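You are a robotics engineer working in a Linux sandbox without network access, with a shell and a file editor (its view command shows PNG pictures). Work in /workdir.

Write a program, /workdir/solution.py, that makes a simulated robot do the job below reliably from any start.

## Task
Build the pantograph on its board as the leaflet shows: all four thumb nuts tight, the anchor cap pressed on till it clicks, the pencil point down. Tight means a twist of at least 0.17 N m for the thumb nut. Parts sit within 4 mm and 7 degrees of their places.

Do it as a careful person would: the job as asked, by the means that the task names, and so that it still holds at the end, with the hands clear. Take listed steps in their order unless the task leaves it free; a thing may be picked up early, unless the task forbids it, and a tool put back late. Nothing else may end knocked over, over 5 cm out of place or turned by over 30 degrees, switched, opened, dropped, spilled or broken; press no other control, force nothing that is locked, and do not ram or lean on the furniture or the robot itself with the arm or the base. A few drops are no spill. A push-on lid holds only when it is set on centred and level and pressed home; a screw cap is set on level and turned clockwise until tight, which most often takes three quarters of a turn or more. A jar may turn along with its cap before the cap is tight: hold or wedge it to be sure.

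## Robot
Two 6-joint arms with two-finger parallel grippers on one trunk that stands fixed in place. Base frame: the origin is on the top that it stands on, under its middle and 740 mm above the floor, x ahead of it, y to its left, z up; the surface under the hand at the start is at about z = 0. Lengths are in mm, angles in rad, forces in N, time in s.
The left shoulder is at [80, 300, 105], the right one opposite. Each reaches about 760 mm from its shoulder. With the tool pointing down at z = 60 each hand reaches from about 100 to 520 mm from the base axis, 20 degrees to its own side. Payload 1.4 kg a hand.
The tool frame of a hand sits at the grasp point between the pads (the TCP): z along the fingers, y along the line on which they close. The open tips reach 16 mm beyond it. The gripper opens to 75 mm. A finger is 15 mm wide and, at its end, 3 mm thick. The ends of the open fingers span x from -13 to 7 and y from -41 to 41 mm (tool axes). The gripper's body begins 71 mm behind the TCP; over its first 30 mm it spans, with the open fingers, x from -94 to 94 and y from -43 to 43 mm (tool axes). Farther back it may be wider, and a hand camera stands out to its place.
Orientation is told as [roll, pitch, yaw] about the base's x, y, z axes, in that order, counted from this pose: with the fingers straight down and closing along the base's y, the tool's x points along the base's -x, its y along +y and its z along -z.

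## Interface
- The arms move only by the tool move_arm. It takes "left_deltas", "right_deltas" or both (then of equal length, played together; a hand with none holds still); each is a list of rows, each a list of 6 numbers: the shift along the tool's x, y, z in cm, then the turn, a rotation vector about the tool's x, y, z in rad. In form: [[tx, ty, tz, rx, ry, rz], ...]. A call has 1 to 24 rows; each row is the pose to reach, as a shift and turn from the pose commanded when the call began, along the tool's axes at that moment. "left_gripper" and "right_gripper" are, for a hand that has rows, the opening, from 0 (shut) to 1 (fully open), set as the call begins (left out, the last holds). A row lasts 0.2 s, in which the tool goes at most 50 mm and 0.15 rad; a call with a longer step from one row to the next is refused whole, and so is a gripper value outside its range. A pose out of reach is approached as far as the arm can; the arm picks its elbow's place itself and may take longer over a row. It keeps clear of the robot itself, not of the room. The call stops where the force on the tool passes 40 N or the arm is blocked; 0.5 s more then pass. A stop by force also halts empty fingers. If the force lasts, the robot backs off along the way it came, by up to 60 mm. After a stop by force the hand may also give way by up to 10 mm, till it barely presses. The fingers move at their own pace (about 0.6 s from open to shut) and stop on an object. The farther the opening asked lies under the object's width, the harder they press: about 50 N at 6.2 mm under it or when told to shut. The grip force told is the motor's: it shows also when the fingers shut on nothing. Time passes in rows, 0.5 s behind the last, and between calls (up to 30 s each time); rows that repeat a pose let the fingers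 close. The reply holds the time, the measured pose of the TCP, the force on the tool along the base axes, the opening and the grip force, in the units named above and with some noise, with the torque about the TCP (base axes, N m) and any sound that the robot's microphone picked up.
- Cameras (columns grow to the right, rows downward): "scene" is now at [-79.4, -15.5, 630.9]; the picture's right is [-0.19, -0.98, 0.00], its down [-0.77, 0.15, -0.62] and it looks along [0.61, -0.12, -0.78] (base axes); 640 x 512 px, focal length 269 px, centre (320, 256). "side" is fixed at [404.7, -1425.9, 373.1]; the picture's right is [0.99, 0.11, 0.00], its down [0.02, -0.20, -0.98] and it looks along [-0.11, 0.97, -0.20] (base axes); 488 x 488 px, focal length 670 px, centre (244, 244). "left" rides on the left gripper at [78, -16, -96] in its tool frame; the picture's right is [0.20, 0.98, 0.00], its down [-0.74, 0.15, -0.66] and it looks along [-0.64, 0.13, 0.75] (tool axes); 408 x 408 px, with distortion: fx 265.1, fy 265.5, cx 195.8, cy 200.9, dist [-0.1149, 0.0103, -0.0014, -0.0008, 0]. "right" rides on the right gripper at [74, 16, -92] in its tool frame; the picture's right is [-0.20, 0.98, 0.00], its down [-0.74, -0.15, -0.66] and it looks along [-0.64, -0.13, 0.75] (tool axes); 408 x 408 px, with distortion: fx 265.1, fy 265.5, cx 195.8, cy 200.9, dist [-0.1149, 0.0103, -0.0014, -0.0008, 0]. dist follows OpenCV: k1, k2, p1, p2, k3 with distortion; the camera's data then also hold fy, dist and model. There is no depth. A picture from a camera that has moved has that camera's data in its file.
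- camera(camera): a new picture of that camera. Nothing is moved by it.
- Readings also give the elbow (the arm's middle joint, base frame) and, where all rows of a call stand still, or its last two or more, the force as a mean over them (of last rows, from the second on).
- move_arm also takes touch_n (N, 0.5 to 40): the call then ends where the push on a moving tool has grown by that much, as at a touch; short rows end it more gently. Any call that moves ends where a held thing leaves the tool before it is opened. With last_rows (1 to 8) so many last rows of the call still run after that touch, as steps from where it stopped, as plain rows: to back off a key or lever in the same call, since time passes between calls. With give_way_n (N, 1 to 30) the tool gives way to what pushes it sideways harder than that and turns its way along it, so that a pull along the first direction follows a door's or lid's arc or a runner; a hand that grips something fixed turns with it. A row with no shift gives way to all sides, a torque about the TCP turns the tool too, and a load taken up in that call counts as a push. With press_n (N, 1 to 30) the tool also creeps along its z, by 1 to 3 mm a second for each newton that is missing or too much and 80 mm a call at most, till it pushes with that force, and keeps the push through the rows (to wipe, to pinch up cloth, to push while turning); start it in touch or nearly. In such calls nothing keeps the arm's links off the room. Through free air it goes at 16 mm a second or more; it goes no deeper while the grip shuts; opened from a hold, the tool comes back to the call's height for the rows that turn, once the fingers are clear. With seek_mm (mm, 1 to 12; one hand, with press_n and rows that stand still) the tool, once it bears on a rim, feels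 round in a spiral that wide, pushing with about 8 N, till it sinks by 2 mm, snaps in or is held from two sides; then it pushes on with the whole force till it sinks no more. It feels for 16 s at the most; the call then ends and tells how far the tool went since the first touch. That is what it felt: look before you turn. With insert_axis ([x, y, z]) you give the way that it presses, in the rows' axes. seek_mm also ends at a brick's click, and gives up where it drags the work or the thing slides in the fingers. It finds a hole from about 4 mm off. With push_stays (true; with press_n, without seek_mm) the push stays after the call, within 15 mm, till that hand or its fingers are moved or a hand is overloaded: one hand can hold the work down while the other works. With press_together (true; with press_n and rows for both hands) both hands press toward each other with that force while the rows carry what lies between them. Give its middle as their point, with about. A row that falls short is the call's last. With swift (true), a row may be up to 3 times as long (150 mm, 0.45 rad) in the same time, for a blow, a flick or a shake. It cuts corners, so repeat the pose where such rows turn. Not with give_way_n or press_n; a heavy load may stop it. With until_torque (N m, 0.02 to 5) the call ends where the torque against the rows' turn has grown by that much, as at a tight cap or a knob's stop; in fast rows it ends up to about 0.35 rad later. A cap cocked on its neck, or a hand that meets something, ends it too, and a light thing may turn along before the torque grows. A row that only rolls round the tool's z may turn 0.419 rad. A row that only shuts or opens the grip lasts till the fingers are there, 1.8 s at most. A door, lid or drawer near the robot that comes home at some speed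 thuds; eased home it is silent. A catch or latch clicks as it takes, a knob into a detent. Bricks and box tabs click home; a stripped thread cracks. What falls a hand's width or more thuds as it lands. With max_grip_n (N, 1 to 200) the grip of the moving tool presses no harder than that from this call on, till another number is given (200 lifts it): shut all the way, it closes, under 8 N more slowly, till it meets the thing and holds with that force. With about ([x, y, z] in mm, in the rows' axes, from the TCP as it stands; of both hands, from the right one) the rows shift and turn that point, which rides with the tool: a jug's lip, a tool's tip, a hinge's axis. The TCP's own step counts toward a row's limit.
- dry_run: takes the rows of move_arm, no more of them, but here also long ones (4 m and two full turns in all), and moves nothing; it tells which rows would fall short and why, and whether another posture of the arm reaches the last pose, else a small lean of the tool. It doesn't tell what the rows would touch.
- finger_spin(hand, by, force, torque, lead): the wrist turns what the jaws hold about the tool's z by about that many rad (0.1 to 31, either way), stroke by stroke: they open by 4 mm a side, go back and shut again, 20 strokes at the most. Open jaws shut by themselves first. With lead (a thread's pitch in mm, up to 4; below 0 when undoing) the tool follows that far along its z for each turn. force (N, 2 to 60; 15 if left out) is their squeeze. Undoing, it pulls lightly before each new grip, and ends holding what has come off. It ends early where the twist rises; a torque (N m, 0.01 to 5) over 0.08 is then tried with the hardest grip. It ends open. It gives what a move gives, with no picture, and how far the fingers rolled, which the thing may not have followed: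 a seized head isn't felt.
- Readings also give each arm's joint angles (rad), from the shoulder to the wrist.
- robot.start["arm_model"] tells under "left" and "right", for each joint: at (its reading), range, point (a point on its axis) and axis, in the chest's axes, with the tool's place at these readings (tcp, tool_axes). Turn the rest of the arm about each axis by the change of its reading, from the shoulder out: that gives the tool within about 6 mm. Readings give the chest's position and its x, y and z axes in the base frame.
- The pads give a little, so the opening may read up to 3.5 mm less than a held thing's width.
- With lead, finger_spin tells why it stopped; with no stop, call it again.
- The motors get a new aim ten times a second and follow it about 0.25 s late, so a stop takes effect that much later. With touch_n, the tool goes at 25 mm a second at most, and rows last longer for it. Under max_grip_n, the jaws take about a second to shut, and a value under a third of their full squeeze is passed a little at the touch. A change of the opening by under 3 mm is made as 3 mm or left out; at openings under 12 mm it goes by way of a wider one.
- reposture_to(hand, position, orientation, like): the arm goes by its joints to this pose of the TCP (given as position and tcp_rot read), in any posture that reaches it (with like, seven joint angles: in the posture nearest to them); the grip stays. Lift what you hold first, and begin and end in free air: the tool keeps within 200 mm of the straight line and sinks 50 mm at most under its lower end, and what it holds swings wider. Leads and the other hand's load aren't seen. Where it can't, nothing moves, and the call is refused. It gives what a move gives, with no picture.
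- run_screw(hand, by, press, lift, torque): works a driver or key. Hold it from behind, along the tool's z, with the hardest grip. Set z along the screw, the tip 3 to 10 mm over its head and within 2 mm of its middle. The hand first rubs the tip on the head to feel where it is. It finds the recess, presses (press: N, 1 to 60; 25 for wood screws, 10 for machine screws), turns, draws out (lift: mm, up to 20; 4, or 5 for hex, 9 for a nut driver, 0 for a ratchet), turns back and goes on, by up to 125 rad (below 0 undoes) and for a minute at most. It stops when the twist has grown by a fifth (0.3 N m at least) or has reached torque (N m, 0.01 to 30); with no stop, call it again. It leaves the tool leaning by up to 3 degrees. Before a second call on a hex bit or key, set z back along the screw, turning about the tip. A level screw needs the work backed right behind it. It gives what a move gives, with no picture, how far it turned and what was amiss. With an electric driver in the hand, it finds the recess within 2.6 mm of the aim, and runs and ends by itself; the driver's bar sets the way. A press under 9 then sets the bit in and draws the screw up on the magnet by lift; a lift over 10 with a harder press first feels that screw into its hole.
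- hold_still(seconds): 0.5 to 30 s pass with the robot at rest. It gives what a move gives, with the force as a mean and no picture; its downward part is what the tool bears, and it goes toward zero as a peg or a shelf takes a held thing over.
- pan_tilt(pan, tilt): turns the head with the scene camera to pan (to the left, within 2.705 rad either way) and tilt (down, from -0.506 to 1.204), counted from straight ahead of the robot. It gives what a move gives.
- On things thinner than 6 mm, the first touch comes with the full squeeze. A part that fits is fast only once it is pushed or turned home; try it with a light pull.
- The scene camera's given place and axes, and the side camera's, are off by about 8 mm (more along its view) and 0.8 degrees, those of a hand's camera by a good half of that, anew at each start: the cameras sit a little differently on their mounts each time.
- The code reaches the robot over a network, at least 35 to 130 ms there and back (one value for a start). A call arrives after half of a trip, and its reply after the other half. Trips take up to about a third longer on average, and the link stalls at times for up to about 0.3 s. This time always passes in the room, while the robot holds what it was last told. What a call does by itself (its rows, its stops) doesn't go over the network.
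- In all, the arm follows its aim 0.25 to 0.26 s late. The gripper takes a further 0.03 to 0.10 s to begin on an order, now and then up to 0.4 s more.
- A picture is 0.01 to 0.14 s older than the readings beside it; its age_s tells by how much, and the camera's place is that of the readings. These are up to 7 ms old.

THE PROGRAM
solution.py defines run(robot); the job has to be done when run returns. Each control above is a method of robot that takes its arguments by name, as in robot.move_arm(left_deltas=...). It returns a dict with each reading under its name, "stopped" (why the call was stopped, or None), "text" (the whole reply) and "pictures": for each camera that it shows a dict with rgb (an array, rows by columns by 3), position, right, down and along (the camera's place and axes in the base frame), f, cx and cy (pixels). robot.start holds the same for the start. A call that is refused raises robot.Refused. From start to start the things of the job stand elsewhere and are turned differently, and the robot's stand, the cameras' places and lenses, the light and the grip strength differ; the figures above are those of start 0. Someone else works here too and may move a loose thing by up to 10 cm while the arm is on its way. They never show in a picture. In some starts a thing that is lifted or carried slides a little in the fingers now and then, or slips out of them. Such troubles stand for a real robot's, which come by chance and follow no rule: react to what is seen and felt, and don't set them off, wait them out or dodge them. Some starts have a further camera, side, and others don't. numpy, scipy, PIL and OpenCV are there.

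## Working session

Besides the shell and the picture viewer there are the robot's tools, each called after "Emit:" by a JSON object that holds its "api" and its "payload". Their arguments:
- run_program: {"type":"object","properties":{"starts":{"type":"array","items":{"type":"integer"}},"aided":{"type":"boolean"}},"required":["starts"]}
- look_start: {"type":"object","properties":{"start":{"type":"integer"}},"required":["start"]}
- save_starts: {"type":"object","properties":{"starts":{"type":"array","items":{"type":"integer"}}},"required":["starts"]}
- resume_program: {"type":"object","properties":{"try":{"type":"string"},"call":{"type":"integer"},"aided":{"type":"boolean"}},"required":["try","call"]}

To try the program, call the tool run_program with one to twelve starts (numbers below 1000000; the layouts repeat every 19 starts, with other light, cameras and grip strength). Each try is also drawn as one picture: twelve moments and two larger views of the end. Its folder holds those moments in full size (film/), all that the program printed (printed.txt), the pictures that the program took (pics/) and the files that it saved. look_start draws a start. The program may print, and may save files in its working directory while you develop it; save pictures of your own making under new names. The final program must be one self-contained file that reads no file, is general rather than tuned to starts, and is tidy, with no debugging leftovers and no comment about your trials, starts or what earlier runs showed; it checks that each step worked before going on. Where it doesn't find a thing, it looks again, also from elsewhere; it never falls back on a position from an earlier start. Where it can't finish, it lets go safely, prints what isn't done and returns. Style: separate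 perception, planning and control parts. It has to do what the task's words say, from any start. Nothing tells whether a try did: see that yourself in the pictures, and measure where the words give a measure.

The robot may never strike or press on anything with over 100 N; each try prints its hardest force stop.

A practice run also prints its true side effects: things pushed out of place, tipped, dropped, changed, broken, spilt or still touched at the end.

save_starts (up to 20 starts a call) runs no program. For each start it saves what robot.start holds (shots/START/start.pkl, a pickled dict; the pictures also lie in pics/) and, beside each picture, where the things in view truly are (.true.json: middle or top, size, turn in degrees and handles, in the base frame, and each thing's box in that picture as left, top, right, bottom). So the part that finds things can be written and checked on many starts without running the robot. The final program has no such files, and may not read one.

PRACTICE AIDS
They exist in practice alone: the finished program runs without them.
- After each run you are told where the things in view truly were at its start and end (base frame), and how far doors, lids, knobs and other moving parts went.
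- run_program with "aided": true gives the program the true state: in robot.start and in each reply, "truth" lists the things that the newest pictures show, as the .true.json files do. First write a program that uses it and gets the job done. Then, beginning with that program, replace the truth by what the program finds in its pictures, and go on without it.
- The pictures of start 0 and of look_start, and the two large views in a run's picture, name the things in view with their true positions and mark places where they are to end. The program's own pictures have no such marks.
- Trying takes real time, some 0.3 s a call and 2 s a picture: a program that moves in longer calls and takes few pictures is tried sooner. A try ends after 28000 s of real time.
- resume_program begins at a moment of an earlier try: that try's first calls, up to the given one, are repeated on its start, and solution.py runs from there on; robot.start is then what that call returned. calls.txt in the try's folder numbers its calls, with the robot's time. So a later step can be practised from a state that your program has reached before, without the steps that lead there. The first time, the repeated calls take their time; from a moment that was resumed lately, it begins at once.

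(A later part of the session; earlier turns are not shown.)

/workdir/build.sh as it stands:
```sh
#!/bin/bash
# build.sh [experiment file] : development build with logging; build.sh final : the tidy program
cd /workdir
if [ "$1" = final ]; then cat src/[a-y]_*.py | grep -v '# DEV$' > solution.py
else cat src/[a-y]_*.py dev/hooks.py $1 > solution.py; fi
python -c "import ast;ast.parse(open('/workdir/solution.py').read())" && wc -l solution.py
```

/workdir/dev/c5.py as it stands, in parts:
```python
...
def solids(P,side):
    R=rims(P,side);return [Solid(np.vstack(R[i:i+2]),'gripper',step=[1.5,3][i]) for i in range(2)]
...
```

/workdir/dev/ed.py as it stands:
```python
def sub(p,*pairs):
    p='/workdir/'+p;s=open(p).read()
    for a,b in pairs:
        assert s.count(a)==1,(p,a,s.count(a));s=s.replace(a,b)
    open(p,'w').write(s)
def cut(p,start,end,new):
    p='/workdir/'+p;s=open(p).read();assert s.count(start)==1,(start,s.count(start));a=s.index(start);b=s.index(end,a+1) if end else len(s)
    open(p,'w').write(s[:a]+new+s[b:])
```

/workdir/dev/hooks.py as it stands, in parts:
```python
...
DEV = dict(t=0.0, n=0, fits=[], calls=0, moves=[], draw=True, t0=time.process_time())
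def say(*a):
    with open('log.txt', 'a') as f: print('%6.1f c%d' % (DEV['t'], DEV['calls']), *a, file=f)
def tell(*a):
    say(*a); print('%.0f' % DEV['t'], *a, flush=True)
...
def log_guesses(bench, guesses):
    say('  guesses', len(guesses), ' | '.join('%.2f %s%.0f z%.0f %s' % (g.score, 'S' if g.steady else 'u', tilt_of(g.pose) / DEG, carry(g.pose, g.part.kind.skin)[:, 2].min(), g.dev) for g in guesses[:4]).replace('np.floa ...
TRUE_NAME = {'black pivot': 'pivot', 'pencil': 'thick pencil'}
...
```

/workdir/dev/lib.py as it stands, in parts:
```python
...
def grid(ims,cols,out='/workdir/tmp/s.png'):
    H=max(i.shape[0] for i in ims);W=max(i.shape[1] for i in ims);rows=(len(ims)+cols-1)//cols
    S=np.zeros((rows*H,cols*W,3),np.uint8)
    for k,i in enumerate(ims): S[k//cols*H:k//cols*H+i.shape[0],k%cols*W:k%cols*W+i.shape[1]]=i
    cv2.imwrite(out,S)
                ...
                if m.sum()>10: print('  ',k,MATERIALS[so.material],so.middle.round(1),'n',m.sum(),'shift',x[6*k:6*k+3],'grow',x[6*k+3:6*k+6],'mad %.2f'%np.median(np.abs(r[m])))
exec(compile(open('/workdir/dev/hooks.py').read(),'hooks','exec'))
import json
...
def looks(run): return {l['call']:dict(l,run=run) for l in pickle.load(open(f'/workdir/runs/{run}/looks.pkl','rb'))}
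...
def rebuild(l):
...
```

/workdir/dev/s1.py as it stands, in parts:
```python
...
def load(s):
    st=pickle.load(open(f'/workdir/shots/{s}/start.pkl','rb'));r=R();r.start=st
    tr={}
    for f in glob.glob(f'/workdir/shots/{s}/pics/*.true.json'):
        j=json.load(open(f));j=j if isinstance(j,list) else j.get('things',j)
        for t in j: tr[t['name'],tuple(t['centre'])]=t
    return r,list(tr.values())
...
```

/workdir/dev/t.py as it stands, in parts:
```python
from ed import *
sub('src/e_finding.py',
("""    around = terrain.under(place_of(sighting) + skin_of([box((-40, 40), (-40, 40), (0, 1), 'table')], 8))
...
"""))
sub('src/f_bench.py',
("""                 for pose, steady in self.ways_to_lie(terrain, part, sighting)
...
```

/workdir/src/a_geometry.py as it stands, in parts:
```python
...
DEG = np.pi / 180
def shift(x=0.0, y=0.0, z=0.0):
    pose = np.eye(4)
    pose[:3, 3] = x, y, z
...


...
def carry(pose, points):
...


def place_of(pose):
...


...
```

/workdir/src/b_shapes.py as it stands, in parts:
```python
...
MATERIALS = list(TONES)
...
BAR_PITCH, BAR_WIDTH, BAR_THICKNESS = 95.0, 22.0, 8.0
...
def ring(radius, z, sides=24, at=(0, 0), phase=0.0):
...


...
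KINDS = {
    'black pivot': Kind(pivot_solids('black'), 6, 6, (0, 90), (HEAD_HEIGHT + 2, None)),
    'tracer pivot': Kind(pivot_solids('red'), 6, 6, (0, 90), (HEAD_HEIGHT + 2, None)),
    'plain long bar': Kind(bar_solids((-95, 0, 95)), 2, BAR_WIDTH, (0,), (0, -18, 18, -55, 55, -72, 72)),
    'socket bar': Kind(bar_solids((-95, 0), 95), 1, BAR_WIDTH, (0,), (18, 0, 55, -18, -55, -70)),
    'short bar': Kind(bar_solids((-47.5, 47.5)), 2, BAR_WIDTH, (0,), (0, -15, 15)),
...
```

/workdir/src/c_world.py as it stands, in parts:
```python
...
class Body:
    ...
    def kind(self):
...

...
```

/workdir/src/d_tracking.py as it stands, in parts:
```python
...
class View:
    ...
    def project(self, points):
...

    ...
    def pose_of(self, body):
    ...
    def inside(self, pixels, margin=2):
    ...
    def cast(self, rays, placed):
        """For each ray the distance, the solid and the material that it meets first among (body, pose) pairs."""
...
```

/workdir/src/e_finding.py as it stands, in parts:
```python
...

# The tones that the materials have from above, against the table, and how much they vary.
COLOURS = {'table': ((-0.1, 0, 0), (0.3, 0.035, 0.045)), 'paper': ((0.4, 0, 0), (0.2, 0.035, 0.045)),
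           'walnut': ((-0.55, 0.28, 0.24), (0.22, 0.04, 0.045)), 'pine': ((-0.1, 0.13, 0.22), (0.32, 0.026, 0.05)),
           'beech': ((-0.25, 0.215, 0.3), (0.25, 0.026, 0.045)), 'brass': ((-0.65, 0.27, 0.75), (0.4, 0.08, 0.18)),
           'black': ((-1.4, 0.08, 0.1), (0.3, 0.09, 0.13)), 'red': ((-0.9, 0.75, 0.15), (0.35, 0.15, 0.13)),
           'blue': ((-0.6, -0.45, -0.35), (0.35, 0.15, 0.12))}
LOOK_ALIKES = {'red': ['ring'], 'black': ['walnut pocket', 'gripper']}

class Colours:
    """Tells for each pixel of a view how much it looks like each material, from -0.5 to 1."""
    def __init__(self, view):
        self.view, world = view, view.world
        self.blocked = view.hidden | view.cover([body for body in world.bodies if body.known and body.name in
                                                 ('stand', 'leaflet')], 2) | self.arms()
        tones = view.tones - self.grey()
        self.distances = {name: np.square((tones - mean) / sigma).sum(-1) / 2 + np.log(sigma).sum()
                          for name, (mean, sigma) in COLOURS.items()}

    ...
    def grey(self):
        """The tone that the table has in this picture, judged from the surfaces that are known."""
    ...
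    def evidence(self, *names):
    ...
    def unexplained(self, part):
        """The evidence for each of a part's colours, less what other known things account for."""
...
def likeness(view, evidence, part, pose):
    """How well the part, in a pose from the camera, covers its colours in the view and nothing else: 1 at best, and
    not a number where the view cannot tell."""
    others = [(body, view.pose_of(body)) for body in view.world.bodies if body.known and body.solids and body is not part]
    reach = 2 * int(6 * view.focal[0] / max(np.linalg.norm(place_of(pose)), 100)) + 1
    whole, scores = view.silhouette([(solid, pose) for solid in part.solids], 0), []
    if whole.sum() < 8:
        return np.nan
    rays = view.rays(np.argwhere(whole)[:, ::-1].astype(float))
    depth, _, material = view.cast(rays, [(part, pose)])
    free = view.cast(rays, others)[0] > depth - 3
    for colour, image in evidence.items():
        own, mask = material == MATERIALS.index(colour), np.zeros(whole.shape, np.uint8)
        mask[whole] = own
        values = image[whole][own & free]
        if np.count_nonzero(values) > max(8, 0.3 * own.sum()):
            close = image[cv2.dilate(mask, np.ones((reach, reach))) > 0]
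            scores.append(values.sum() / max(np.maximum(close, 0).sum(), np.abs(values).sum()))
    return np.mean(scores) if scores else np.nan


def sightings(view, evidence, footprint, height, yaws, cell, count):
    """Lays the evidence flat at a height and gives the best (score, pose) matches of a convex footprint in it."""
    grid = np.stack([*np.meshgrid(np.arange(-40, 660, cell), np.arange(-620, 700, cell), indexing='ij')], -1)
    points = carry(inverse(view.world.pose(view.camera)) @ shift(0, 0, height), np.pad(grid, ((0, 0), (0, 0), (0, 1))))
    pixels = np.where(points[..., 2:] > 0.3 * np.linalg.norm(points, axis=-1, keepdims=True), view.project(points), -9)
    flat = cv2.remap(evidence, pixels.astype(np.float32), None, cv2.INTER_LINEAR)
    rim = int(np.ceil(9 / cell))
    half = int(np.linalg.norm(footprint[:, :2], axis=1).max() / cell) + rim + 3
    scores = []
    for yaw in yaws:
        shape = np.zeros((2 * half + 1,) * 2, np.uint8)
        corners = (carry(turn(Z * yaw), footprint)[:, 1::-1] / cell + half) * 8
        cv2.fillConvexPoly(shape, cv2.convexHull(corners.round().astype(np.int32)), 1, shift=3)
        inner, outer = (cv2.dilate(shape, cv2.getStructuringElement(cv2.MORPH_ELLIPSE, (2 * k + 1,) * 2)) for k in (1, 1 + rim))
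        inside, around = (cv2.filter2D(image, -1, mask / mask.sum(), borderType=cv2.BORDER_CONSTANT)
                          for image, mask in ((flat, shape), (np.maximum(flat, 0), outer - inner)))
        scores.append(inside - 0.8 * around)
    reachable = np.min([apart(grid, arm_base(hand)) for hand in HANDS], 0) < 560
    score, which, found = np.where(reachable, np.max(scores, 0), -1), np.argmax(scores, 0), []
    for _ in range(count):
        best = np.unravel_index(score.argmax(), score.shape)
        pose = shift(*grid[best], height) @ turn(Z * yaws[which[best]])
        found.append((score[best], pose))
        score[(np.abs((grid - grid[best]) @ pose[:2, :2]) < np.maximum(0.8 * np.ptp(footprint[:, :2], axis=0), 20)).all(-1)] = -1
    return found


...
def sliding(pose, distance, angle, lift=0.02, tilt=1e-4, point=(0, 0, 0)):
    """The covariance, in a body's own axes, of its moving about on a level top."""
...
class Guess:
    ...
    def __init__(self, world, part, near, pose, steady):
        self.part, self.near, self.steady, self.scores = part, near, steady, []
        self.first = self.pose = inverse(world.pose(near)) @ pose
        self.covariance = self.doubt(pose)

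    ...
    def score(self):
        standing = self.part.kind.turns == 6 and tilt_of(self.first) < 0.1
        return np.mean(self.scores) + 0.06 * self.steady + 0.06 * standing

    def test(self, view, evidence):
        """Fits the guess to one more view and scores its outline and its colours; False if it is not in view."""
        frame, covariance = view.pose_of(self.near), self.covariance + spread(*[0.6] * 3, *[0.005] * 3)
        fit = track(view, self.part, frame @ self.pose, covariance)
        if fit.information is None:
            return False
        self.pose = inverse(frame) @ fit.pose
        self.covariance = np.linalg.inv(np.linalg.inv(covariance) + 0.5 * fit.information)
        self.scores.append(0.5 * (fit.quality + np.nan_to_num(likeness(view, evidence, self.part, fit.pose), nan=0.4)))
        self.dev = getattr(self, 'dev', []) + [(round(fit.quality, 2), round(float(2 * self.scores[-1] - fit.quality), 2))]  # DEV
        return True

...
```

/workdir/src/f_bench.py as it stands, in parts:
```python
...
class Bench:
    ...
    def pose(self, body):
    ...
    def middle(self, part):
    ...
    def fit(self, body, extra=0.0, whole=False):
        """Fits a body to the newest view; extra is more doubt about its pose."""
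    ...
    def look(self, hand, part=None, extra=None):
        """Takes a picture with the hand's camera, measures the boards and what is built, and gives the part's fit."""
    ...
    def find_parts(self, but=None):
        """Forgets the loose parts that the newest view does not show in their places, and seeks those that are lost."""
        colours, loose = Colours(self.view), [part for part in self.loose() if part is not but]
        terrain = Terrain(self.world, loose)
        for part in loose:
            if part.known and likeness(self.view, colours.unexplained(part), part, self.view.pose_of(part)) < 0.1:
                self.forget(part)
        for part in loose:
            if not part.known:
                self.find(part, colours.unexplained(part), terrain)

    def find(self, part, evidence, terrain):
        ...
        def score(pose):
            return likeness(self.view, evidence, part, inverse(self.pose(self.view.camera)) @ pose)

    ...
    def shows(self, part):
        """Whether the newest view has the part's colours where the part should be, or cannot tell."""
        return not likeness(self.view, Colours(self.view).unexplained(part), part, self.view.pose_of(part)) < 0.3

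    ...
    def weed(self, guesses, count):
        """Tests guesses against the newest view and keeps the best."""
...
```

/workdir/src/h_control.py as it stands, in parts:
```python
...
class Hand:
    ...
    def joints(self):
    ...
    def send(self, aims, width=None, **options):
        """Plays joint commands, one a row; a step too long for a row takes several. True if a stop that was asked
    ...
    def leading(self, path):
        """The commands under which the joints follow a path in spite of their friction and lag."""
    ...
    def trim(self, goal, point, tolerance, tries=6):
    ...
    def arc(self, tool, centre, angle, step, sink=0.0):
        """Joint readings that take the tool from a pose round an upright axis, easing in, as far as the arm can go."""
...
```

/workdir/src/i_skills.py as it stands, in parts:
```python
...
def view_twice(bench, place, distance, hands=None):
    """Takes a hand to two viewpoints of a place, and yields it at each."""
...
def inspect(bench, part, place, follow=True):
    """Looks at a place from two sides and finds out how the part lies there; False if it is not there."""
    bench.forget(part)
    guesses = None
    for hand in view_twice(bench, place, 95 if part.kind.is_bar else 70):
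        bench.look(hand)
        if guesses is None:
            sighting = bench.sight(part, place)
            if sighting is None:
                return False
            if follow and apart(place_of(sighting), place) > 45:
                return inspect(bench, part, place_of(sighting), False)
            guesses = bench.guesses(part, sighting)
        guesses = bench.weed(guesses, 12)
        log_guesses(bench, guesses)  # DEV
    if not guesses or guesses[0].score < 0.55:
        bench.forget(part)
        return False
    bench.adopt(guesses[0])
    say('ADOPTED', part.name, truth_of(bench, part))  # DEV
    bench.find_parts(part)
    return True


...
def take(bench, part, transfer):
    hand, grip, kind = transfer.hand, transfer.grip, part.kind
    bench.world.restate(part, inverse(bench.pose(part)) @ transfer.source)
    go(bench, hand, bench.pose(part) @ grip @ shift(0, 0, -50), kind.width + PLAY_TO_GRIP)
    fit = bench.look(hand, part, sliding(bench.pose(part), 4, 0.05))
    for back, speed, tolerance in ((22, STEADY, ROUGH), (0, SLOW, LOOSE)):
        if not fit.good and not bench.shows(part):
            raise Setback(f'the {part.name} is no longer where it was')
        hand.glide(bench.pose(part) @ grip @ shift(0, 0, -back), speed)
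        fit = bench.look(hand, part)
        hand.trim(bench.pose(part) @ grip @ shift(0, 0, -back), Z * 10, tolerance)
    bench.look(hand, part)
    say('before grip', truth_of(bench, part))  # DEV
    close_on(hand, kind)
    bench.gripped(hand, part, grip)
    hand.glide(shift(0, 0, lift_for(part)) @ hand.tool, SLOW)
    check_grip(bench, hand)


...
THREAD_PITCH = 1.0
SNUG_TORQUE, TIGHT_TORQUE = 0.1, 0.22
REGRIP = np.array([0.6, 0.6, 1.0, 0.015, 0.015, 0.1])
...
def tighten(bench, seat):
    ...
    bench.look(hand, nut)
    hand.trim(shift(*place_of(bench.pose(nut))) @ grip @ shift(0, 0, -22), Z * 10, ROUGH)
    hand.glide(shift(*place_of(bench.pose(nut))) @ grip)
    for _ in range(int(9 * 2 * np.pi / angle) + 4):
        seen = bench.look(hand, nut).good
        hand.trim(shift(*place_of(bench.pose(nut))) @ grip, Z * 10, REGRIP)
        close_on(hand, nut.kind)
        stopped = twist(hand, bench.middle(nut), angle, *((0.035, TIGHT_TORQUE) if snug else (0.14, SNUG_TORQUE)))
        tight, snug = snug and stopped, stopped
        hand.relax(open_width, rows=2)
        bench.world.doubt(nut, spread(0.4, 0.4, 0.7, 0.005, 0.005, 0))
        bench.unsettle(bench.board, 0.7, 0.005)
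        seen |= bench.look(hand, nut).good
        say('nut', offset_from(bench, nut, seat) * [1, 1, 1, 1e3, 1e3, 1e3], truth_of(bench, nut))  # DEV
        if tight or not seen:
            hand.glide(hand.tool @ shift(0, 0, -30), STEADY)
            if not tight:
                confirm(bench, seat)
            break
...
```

View /workdir/tmp/s.png

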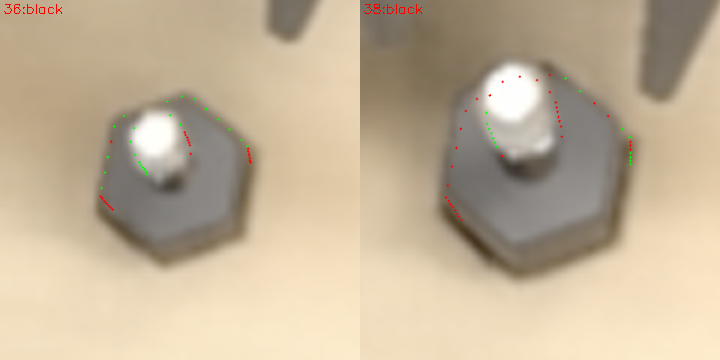

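```bash
cd /workdir/dev; python - <<'E'
from ed import *
sub('src/e_finding.py',
("""            scores.append(values.sum() / max(np.maximum(close, 0).sum(), np.abs(values).sum()))
    return np.mean(scores) if scores else np.nan
""","""            scores.append(values.sum() / max(np.maximum(close, 0).sum(), np.abs(values).sum()))
    ends = ends_seen(view, evidence, part, pose)
    return np.mean(scores) * (0.6 + 0.1 * ends.sum()) * (ends.min() >= 0) if scores else np.nan


def end_patches(part):
    \"\"\"Spots on a bar near its two ends, and spots beyond them.\"\"\"
    half = part.solids[0].vertices[:, 0].max()
    return np.array([ring(5, BAR_THICKNESS, 8, (side * (half + beyond), 0)) for beyond in (-35, 30) for side in (-1, 1)])


def ends_seen(view, evidence, part, pose):
    \"\"\"Tells bars apart by their length: for each end patch, 1 if the view agrees, -1 if not, 0 if it cannot tell.\"\"\"
    if not part.kind.is_bar:
        return np.ones(4)
    pixels = view.project(carry(pose, end_patches(part)))
    column, row = np.moveaxis(pixels.round().astype(int).clip(0, view.size - 1), -1, 0)
    wood = np.max(list(evidence.values()), 0)[row, column] * view.inside(pixels)
    there, absent = wood.mean(1) > 0.4, wood.mean(1) < np.array([-0.25, -0.25, 0, 0])
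    return np.where((wood != 0).all(1), (1 * there - absent) * [1, 1, -1, -1], 0)
"""),
("""        self.part, self.near, self.steady, self.scores = part, near, steady, []
""","""        self.part, self.near, self.steady, self.scores, self.ends = part, near, steady, [], np.zeros(4)
"""),
("""        return np.mean(self.scores) + 0.06 * self.steady + 0.06 * standing
""","""        return np.mean(self.scores) + 0.06 * self.steady + 0.06 * standing - 0.5 * (self.ends.min() < 0)
"""),
("""        self.scores.append(0.5 *""","""        self.ends += ends_seen(view, evidence, self.part, fit.pose)
        self.scores.append(0.5 *"""),
)
sub('src/i_skills.py',
("""    if not guesses or guesses[0].score < 0.55:
""","""    if guesses and guesses[0].score > 0.55 and not guesses[0].ends.all():
        end = carry(bench.pose(guesses[0].near) @ guesses[0].pose, end_patches(part)[np.abs(guesses[0].ends).argmin(), 0])
        for hand in view_twice(bench, end, 95):
            bench.look(hand)
            guesses = bench.weed(guesses, 12)
            log_guesses(bench, guesses)  # DEV
            if not guesses or guesses[0].ends.all():
                break
    if not guesses or guesses[0].score < 0.55:
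"""),
("""    fit = bench.look(hand, part, sliding(bench.pose(part), 4, 0.05))
    for back""","""    fit = bench.look(hand, part, sliding(bench.pose(part), 4, 0.05))
    for back"""),
("""        fit = bench.look(hand, part)
        hand.trim(bench.pose(part) @ grip @ shift(0, 0, -back)""","""        fit = bench.look(hand, part, sliding(bench.pose(part), 2, 0.03))
        hand.trim(bench.pose(part) @ grip @ shift(0, 0, -back)"""),
("TIGHT_TORQUE = 0.1, 0.22","TIGHT_TORQUE = 0.1, 0.24"),
)
sub('src/f_bench.py',("self.view.pose_of(part)) < 0.3","self.view.pose_of(part)) < 0.2"))
sub('dev/hooks.py',("g.dev) for g in guesses[:4])","g.dev) for g in guesses[:4])"),("say('  guesses', len(guesses),","say('  guesses', len(guesses), guesses and guesses[0].part.kind.is_bar and guesses[0].ends,"))
E
cat s3.py
```

```text
__name__='x';exec(open('/workdir/dev/s1.py').read())
import os;os.chdir('/workdir/tmp')
class Fake:
    def __init__(s,start,pic): s.start=start;s.pic=pic
    def pan_tilt(s,**k): pass
    def camera(s,camera): return {'pictures':{'scene':s.pic}}
def alltruth(s): return load(s)[1]
def case(s):
    if s>=100:
        s-=100;st,L=pickle.load(open(f'/workdir/runs/011_start{s}/log.pkl','rb'));e=[e for e in L if e[0]=='scene'][0];b=Bench(Fake(st,e[2]))
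        for h in b.hands: h.note([x for x in L[:[x[0] for x in L].index('scene')] if x[0]=='move'][-1][3])
    elif s>=19:
        st,L=pickle.load(open(f'/workdir/runs/027_start{s}/scene.pkl','rb'));b=Bench(Fake(st,L[0]['pictures']['scene']));M=pickle.load(open(f'/workdir/runs/027_start{s}/moves.pkl','rb'));s%=19
        for h in b.hands: h.model.joints=[m for m in M if m[1]==h.name][-1][5]
    else:
        r,tr=load(s);b=Bench(Fake(r.start,r.start['pictures']['scene']))
    return b,alltruth(s)
ims=[]
for s in map(int,sys.argv[1:] if 's3' in sys.argv[0] else []):
    b,tr=case(s);t=time.time();b.survey();t=time.time()-t
    out=[]
    for B in b.boards+[b.leaflet]:
        c=[x for x in tr if x['name']==B.name]
        if not B.known: out.append(B.name+' MISSING')
        elif c: out.append('%s %s %.1f'%(B.name[:4],(np.array(c[0]['centre'][:2])-carry(B.pose,B.solids[0].middle)[:2]).round(),wrap(c[0]['yaw']*DEG-yaw_of(B.pose),np.pi)/DEG))
    for p in b.parts:
        x=truth_of(b,p,tr)
        if x is None: out.append(p.name+' MISSING');continue
        v=x.split();d=np.linalg.norm(np.array(x[x.index('[')+1:x.index(']')].split(),float));lo=[float(a) for a in x.split('low ')[1].split()[0].split('/')]
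        if d>6 or abs(lo[0]-lo[1])>4: out.append(p.name+x[8:])
    print(s,'%.0fs'%t,' | '.join(out))
    im=overlay(b.view,[(o,b.view.pose_of(o)) for o in b.boards+[b.leaflet]+b.parts if o.known]);ims.append(label(im[150:800,100:1180].copy(),str(s)))
if ims: grid(ims[:4],2)
```

```bash
cd /workdir/dev; cat > n2.py <<'E'
exec(open('lib.py').read())
from collections import Counter
for run in sys.argv[1:]:
    L=looks(run.replace('_','_start'));cnt=Counter();bad=[]
    for c,l in L.items():
        W,v=rebuild(l);bars=[b for b in W.bodies if b.name in KINDS and b.kind.is_bar and b.known and np.linalg.norm(place_of(v.pose_of(b)))<(330 if l['hand'] else 1500) and v.inside(v.project(place_of(v.pose_of(b))))]
        if not bars: continue
        C=Colours(v)
        for b in bars:
            if W.pose(b)[1,3]<200 and W.pose(b)[2,3]>27 and not(l['held'] and W.bodies[l['held']] is b): continue
            e=ends_seen(v,C.unexplained(b),b,v.pose_of(b));cnt.update(e.tolist())
            if e.min()<0: bad.append((c,l['hand'] and l['hand'][0],b.name[:5],'held' if l['held'] and W.bodies[l['held']] is b else '',e.tolist()))
    print(run,cnt,bad[:14])
E
python n2.py 030_5 030_12 030_17; python s3.py 22 25 27 31 33 34 35 37
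```

```text
030_5 Counter({0: 238, 1: 192, -1: 34}) [(209, 'l', 'socke', '', [0, -1, 0, 0]), (209, 'l', 'plain', '', [-1, 1, 0, 1]), (211, 'l', 'socke', '', [0, -1, 0, 0]), (211, 'l', 'plain', '', [-1, 1, 0, 1]), (213, 'l', 'socke', '', [0, -1, 0, 0]), (213, 'l', 'plain', '', [-1, 1, 0, 0]), (215, 'l', 'socke', '', [0, -1, 0, 0]), (215, 'l', 'plain', '', [-1, 1, 0, 0]), (219, 'l', 'socke', '', [0, -1, 0, 0]), (219, 'l', 'plain', 'held', [-1, 0, 0, 0]), (262, 'l', 'short', 'held', [1, -1, 0, 0]), (265, 'l', 'short', 'held', [1, -1, 0, 0]), (267, 'l', 'short', 'held', [1, -1, 0, 0]), (269, 'l', 'short', 'held', [1, -1, 0, 0])]
030_12 Counter({0: 234, 1: 214, -1: 20}) [(152, 'l', 'short', '', [0, -1, 1, 0]), (154, 'l', 'socke', '', [-1, 0, 0, 0]), (156, 'l', 'socke', '', [-1, 0, 0, 0]), (158, 'l', 'socke', '', [-1, 0, 0, 0]), (159, 'l', 'socke', '', [-1, 0, 0, 0]), (163, 'l', 'socke', '', [-1, 0, 0, 0]), (258, 'l', 'socke', '', [0, -1, 0, 1]), (309, 'l', 'short', '', [0, -1, 0, 1]), (310, 'l', 'short', '', [0, -1, 0, 1]), (314, 'l', 'short', 'held', [0, -1, 0, 1]), (316, 'l', 'short', 'held', [1, -1, 0, 1]), (318, 'l', 'short', 'held', [0, -1, 0, 1]), (320, 'l', 'short', 'held', [0, -1, 0, 1]), (322, 'l', 'short', 'held', [1, -1, 0, 1])]
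030_17 Counter({1: 293, 0: 230, -1: 29}) [(240, 'l', 'short', 'held', [0, -1, 1, 0]), (242, 'l', 'short', 'held', [0, -1, 1, 0]), (245, 'l', 'short', 'held', [0, -1, 1, 0]), (249, 'l', 'short', 'held', [0, -1, 1, 0]), (251, 'l', 'short', 'held', [0, -1, 1, 0]), (255, 'l', 'short', 'held', [0, -1, 1, 0]), (257, 'l', 'short', 'held', [0, -1, 1, 0]), (259, 'l', 'short', 'held', [0, -1, 1, 0]), (261, 'l', 'short', 'held', [0, -1, 1, 0]), (263, 'l', 'short', 'held', [0, -1, 1, 0]), (265, 'l', 'short', 'held', [0, -1, 1, 0]), (267, 'l', 'short', 'held', [0, -1, 1, 0]), (269, 'l', 'short', 'held', [0, -1, 1, 0]), (285, 'l', 'socke', '', [0, -1, 0, 0])]
22 6s pant [2. 1.] 0.2 | leaf [22.  2.] 0.0 | black pivot MISSING | thumb nut [-1.   0.6] low -6.0/0.0 tilt 52/0
25 6s pant [-6. -3.] 0.0 | bar  [-8. -8.] 0.2 | thumb nut [ 3.8 -5.1] low 0.0/0.0 tilt 180/0
27 6s pant [ 3. -2.] -0.4 | pivo [ 4. -1.] 0.1 | socket bar [-6.8 -0.7] low 26.0/26.0 tilt 0/0 | thumb nut MISSING
31 6s pant [ 4. -6.] -0.5 | bar  [ 6. -7.] 0.3 | tracer pivot [7.  1.7] low 13.0/13.0 tilt 0/0 | black pivot [5.1 4.1] low 0.0/0.0 tilt 0/0 | thumb nut [2.8 1.9] low -5.0/0.0 tilt 90/0 | thumb nut [2.9 4.3] low -6.0/0.0 tilt 54/0
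33 6s pant [5. 0.] -0.3 | pivo [4. 4.] 0.1 | black pivot MISSING | thumb nut [ 0.4 -1.8] low -5.0/0.0 tilt 90/0 | thumb nut [-3.3  2.2] low -6.0/0.0 tilt 53/0
34 6s pant [ 0. -8.] -0.5 | bar  [  2. -13.] -1.1 | plain long bar [2.3 8.6] low 26.0/26.0 tilt 0/0 | black pivot MISSING | thumb nut MISSING
35 6s pant [-4. -3.] -0.7 | bar  [-2. -5.] -0.1 | tracer pivot [4.5 4.4] low 13.0/13.0 tilt 0/0 | thumb nut [3.6 5.5] low 0.0/0.0 tilt 0/0 | thumb nut [2.2 3.2] low -6.0/0.0 tilt 36/0 | anchor cap [0.4 7.1] low 0.0/0.0 tilt 0/0
37 7s pant [18.  2.] -0.1 | pivo [15.  6.] 0.2 | socket bar [-8.2 -1.7] low 26.0/26.0 tilt 0/0 | black pivot [ 6.8 -3.3] low 0.0/0.0 tilt 0/0 | black pivot MISSING | thumb nut [ 6.3 -3.6] low 17.0/18.0 tilt 7/0 | thumb nut [ 6.7 -2.2] low 18.0/18.0 tilt 0/0
```

```bash
cd /workdir/dev; cat > n3.py <<'E'
exec(open('lib.py').read())
ims=[]
for run,c in (('030_start5',209),('030_start12',152),('030_start12',258),('030_start17',285)):
    l=looks(run)[c];W,v=rebuild(l);C=Colours(v);ev=C.evidence('beech')
    im=(v.image-10).clip(0,255).astype(np.uint8)[...,::-1].copy();e=cv2.cvtColor(((ev+.5)/1.5*255).astype(np.uint8),cv2.COLOR_GRAY2BGR)
    for b in W.bodies:
        if b.name in KINDS and b.kind.is_bar and b.known:
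            px=v.project(carry(v.pose_of(b),end_patches(b)));s=ends_seen(v,C.unexplained(b),b,v.pose_of(b))
            for p,k in zip(px,s):
                if k<0: print(run,c,b.name,(v.tones-C.grey())[int(p[:,1].mean()),int(p[:,0].mean())])
                for q in p:
                    for x in (im,e): cv2.circle(x,tuple(q.round().astype(int).tolist()),1,[(255,0,0),(0,255,0),(0,0,255)][k],-1)
    ims.append(np.vstack([im[::-1,::-1],e[::-1,::-1]]))
grid(ims,4)
E
python n3.py
```

```text
030_start5 209 socket bar [0.07 0.17 0.22]
030_start5 209 plain long bar [0.17 0.17 0.22]
030_start12 152 short bar [0.05 0.17 0.22]
030_start12 258 socket bar [-0.19 -0.    0.01]
030_start17 285 socket bar [-0.89  0.2   0.27]
```

View /workdir/tmp/s.png

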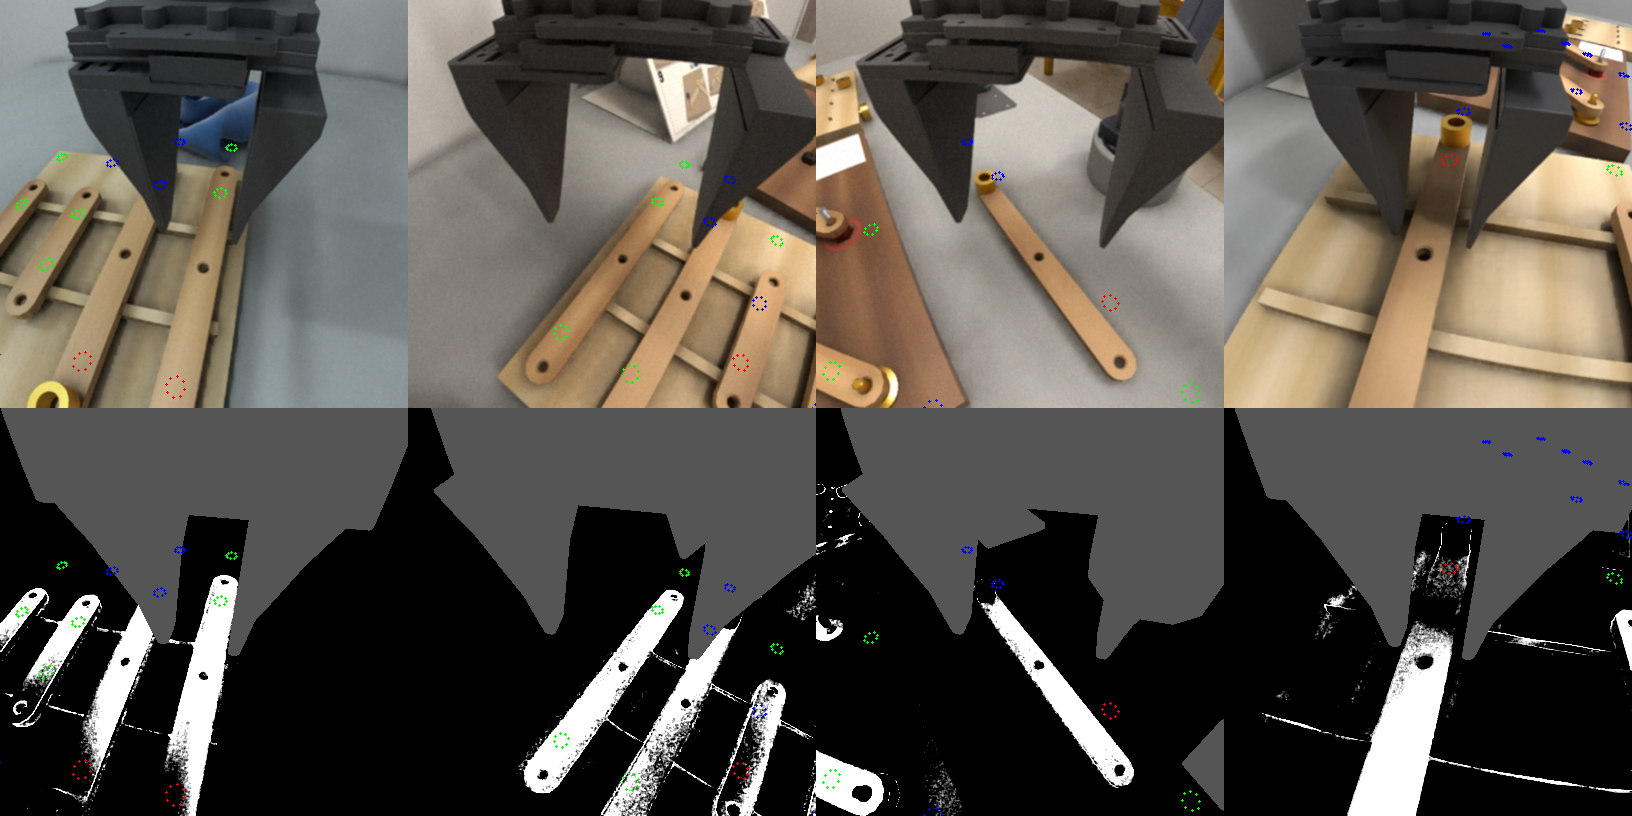

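```bash
cd /workdir/dev; cat > n4.py <<'E'
exec(open('lib.py').read())
D={}
for run in sys.argv[1:]:
    L=looks(run.replace('_','_start'))
    for c,l in list(L.items())[::2]:
        W,v=rebuild(l)
        if not all(b.known for b in W.bodies if 'board' in b.name): continue
        C=Colours(v);g=C.grey();px=np.argwhere(np.ones((v.size[1]//3,v.size[0]//3)))*3
        rays=v.rays(px[:,::-1].astype(float));d,h,m=v.cast(rays,[(b,v.pose_of(b)) for b in W.bodies if b.known and b.solids])
        M=m.reshape(v.size[1]//3,-1).astype(np.uint8);k=np.ones((3,3),np.uint8);same=(cv2.erode(M,k)==cv2.dilate(M,k)).ravel()
        P=carry(W.pose(v.camera),rays*d[:,None]);ok=same&~C.blocked[tuple(px.T)]&(d<(330 if l['hand'] else 1500))&(P[:,0]>100)&(P[:,0]<520)&(np.abs(P[:,1]-50)<500)
        for name in COLOURS:
            t=(v.tones[tuple(px[ok&(m==MATERIALS.index(name))].T)]-g)
            if len(t): D.setdefault(name,[]).append(t[np.random.permutation(len(t))[:150]])
D={k:np.vstack(v) for k,v in D.items()};pickle.dump(D,open('/workdir/tmp/tones.pkl','wb'))
E
python n4.py 030_5 030_12 030_17 028_0 031_5; cat > n5.py <<'E'
exec(open('lib.py').read())
D=pickle.load(open('/workdir/tmp/tones.pkl','rb'))
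import matplotlib;matplotlib.use('Agg');import matplotlib.pyplot as plt
f,a=plt.subplots(1,3,figsize=(15,5))
for n,c in (('pine','y'),('beech','r'),('walnut','k'),('table','c')):
    t=D[n][np.random.permutation(len(D[n]))[:3000]]
    a[0].plot(t[:,1],t[:,2],c+'.',ms=1);a[1].plot(t[:,1],t[:,0],c+'.',ms=1);a[2].plot(t[:,1]-.4*t[:,2],t[:,0],c+'.',ms=1)
a[0].axis([-.05,.45,-.05,.5]);a[1].axis([-.05,.45,-1.6,.6]);a[2].axis([-.05,.3,-1.6,.6]);plt.tight_layout();plt.savefig('/workdir/tmp/s.png',dpi=80)
E
python n5.py 2>&1 | tail -1
```

```text
ModuleNotFoundError: No module named 'matplotlib'
```

```bash
cd /workdir/dev; cat > n5.py <<'E'
exec(open('lib.py').read())
D=pickle.load(open('/workdir/tmp/tones.pkl','rb'))
ims=[np.full((450,450,3),255,np.uint8) for _ in range(2)]
for n,c in (('walnut',(0,0,0)),('pine',(0,170,0)),('beech',(0,0,255)),('table',(255,100,0))):
    t=D[n][np.random.permutation(len(D[n]))[:5000]]
    for L,r,y in t:
        cv2.circle(ims[0],(int((r+.05)*900),int((.45-y)*900)),0,c);cv2.circle(ims[1],(int((r-.4*y+.05)*1500),int((.6-L)*200)),0,c)
grid(ims,2)
for n,t in D.items():
    m=np.median(t,0);C=np.diag((1.5*np.median(np.abs(t-m),0))**2)
    for _ in range(8):
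        d=np.einsum('ni,ij,nj->n',t-m,np.linalg.inv(C),t-m);k=d<12;m=t[k].mean(0);C=np.cov(t[k].T)
    s=np.sqrt(np.diag(C));print(n,len(t),'%.2f'%k.mean(),m,s.round(3).tolist(),(C/s/s[:,None])[[0,0,1],[1,2,2]])
E
python n5.py 2>&1 | tail -10
```

```text
table 38053 0.93 [-0.15  0.    0.  ] [0.152, 0.012, 0.012] [-0.02 -0.16  0.53]
paper 11342 0.92 [0.33 0.02 0.  ] [0.084, 0.016, 0.019] [-0.61 -0.48  0.82]
walnut 30328 0.87 [-0.56  0.27  0.23] [0.146, 0.027, 0.045] [-0.43 -0.28  0.77]
pine 29943 0.88 [-0.08  0.13  0.23] [0.196, 0.017, 0.033] [-0.5  -0.47  0.85]
beech 19309 0.87 [-0.22  0.23  0.3 ] [0.213, 0.024, 0.03] [-0.64 -0.42  0.72]
brass 9730 0.87 [-0.63  0.28  0.9 ] [0.368, 0.08, 0.171] [-0.7  -0.61  0.87]
black 5580 0.95 [-1.41  0.08  0.06] [0.24, 0.06, 0.091] [-0.55 -0.32  0.7 ]
red 1681 0.93 [-0.94  0.93  0.18] [0.3, 0.102, 0.085] [-0.62 -0.83  0.6 ]
blue 1930 0.85 [-0.62 -0.52 -0.38] [0.216, 0.172, 0.066] [-0.2  -0.33  0.93]
```

View /workdir/tmp/s.png

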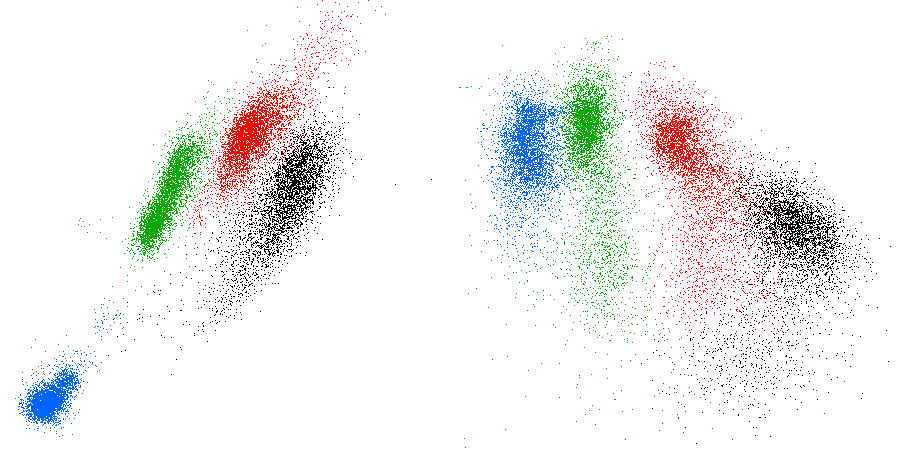

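```bash
cd /workdir/dev; python - <<'E'
from ed import *
cut('src/e_finding.py',"# The tones that the materials have from above","LOOK_ALIKES =",'''# The tones that the materials have from above, against the table, and how much they vary. Sheen makes them
# lighter and paler at once.
COLOURS = {'table': ((-0.1, 0, 0), (0.3, 0.035, 0.045)), 'paper': ((0.4, 0, 0), (0.2, 0.035, 0.045)),
           'walnut': ((-0.55, 0.275, 0.23), (0.22, 0.04, 0.055)), 'pine': ((-0.1, 0.125, 0.22), (0.32, 0.028, 0.05)),
           'beech': ((-0.25, 0.215, 0.29), (0.3, 0.034, 0.045)), 'brass': ((-0.65, 0.27, 0.78), (0.4, 0.09, 0.2)),
           'black': ((-1.35, 0.08, 0.09), (0.33, 0.09, 0.13)), 'red': ((-0.9, 0.78, 0.15), (0.37, 0.18, 0.15)),
           'blue': ((-0.6, -0.45, -0.35), (0.4, 0.18, 0.13))}
WHITENING = np.linalg.cholesky(np.linalg.inv([[1, -0.35, -0.3], [-0.35, 1, 0.65], [-0.3, 0.65, 1]]))
''')
sub('src/e_finding.py',("np.square((tones - mean) / sigma).sum(-1)","np.square((tones - mean) / sigma @ WHITENING).sum(-1)"))
E
sed -n '/^# The tones that the materials/,/^class Colours/p' ../src/e_finding.py | tail -6; python n2.py 030_5 030_12 030_17; python s3.py 22 25 27 31 33 34 35 37
```

```text
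           'blue': ((-0.6, -0.45, -0.35), (0.4, 0.18, 0.13))}
WHITENING = np.linalg.cholesky(np.linalg.inv([[1, -0.35, -0.3], [-0.35, 1, 0.65], [-0.3, 0.65, 1]]))
LOOK_ALIKES = {'red': ['ring'], 'black': ['walnut pocket', 'gripper']}


class Colours:
030_5 Counter({0: 242, 1: 217, -1: 5}) [(288, 'l', 'socke', '', [0, -1, 0, 1]), (291, 'l', 'socke', '', [0, -1, 0, 1]), (295, 'l', 'socke', 'held', [0, -1, 0, 0]), (298, 'l', 'socke', 'held', [0, -1, 0, 0]), (303, 'l', 'socke', 'held', [0, -1, 0, 0])]
030_12 Counter({1: 255, 0: 209, -1: 4}) [(258, 'l', 'socke', '', [0, -1, 0, 1]), (320, 'l', 'short', 'held', [1, -1, 0, 1]), (322, 'l', 'short', 'held', [1, -1, 0, 1]), (334, 'l', 'short', 'held', [1, -1, 0, 1])]
030_17 Counter({1: 341, 0: 200, -1: 11}) [(307, 'l', 'socke', '', [-1, -1, 0, 1]), (354, 'l', 'short', '', [1, -1, 0, 1]), (355, 'l', 'short', '', [1, -1, 0, 1]), (367, 'l', 'short', 'held', [1, -1, 0, 0]), (370, 'l', 'short', 'held', [1, -1, 0, 0]), (372, 'l', 'short', 'held', [1, -1, 0, 0]), (374, 'l', 'short', 'held', [1, -1, 0, 0]), (376, 'l', 'short', 'held', [1, -1, 0, 0]), (378, 'l', 'short', 'held', [1, -1, 0, 0]), (380, 'l', 'short', 'held', [1, -1, 0, 0])]
22 7s pant [0. 1.] 0.1 | leaf [20.  2.] -0.0 | black pivot MISSING | thumb nut [-1.6  0.7] low -6.0/0.0 tilt 52/0
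25 6s pant [-6. -3.] 0.0 | bar  [-8. -8.] 0.2 | thumb nut [ 3.8 -5.1] low 0.0/0.0 tilt 180/0
27 5s pant [ 2. -1.] -0.4 | pivo [2. 1.] 0.1 | short bar [-5.9 -1.6] low 26.0/26.0 tilt 0/0 | thumb nut [2.6 0.1] low -6.0/0.0 tilt 38/0
31 5s pant [ 3. -6.] -0.5 | bar  [ 5. -7.] 0.3 | tracer pivot [6.  4.2] low 13.0/13.0 tilt 0/0 | thumb nut [1.7 2. ] low -5.0/0.0 tilt 90/0 | thumb nut [1.8 4.3] low -6.0/0.0 tilt 54/0
33 7s pant [5. 0.] -0.3 | pivo [4. 4.] 0.1 | black pivot MISSING | thumb nut [ 6.7 -4.5] low 18.0/24.0 tilt 0/0 | thumb nut [ 0.4 -1.8] low -5.0/0.0 tilt 90/0 | thumb nut [-3.2  2.2] low -6.0/0.0 tilt 53/0
34 8s pant [ 0. -8.] -0.5 | bar  [  2. -13.] -1.1 | plain long bar [4.7 6.1] low 26.0/26.0 tilt 0/0 | short bar [7.7 3.5] low 26.0/26.0 tilt 0/0 | short bar [3.1 5.3] low 26.0/26.0 tilt 0/0 | black pivot MISSING
35 8s pant [-2. -3.] -0.6 | bar  [-1. -5.] -0.0 | thumb nut [2.7 2.8] low -6.0/0.0 tilt 36/0 | anchor cap [0.7 6.8] low 0.0/0.0 tilt 0/0
37 8s pant [15.  1.] 0.0 | pivo [12.  4.] 0.3 | black pivot [ 6.8 -4.4] low 0.0/0.0 tilt 0/0 | black pivot [ 6.  -1.8] low 13.0/13.0 tilt 0/0 | thumb nut [ 6.4 -2.2] low 17.0/18.0 tilt 7/0 | thumb nut [ 6.9 -3.3] low 18.0/18.0 tilt 0/0
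```

```bash
cd /workdir/dev; python - <<'E'
from ed import *
sub('src/e_finding.py',
("""    ends = ends_seen(view, evidence, part, pose)
    return np.mean(scores) * (0.6 + 0.1 * ends.sum()) * (ends.min() >= 0) if scores else np.nan
""","""    return np.mean(scores) if scores else np.nan
"""),
("""def sightings(view, evidence, footprint""","""def plausibility(view, evidence, part, pose):
    \"\"\"The likeness, less for a bar whose ends are not seen, and none for one of the wrong length.\"\"\"
    ends = ends_seen(view, evidence, part, pose)
    return likeness(view, evidence, part, pose) * (0.6 + 0.1 * ends.sum()) * (ends.min() >= 0)


def sightings(view, evidence, footprint"""))
sub('src/f_bench.py',("part.known and likeness(self.view","part.known and plausibility(self.view"),("return likeness(self.view, evidence, part, inverse","return plausibility(self.view, evidence, part, inverse"))
sub('src/i_skills.py',("""        tight, snug = snug and stopped, stopped
""","""        tight, snug = snug and stopped, stopped
        if tight: probe(bench, hand, nut)  # DEV
"""))
open('hooks.py','a').write('''def probe(bench, hand, nut):
    if not os.path.exists('/workdir/tmp/probe'): return
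    path = hand.arc(hand.tool, bench.middle(nut), -4 * DEG, 0.035); aims = hand.leading(path); q = hand.joints[5]; hand.send(aims + aims[-1:] * 2)
    tell('PROBE Tz', hand.reply[hand.name + '_torque'][2], 'lag %.0f turned %.1f' % ((hand.aim - hand.joints)[5] * 1e3, (hand.joints[5] - q) / DEG))
''')
E
cd ..; touch tmp/probe; ./build.sh
```

```text
2310 solution.py
```

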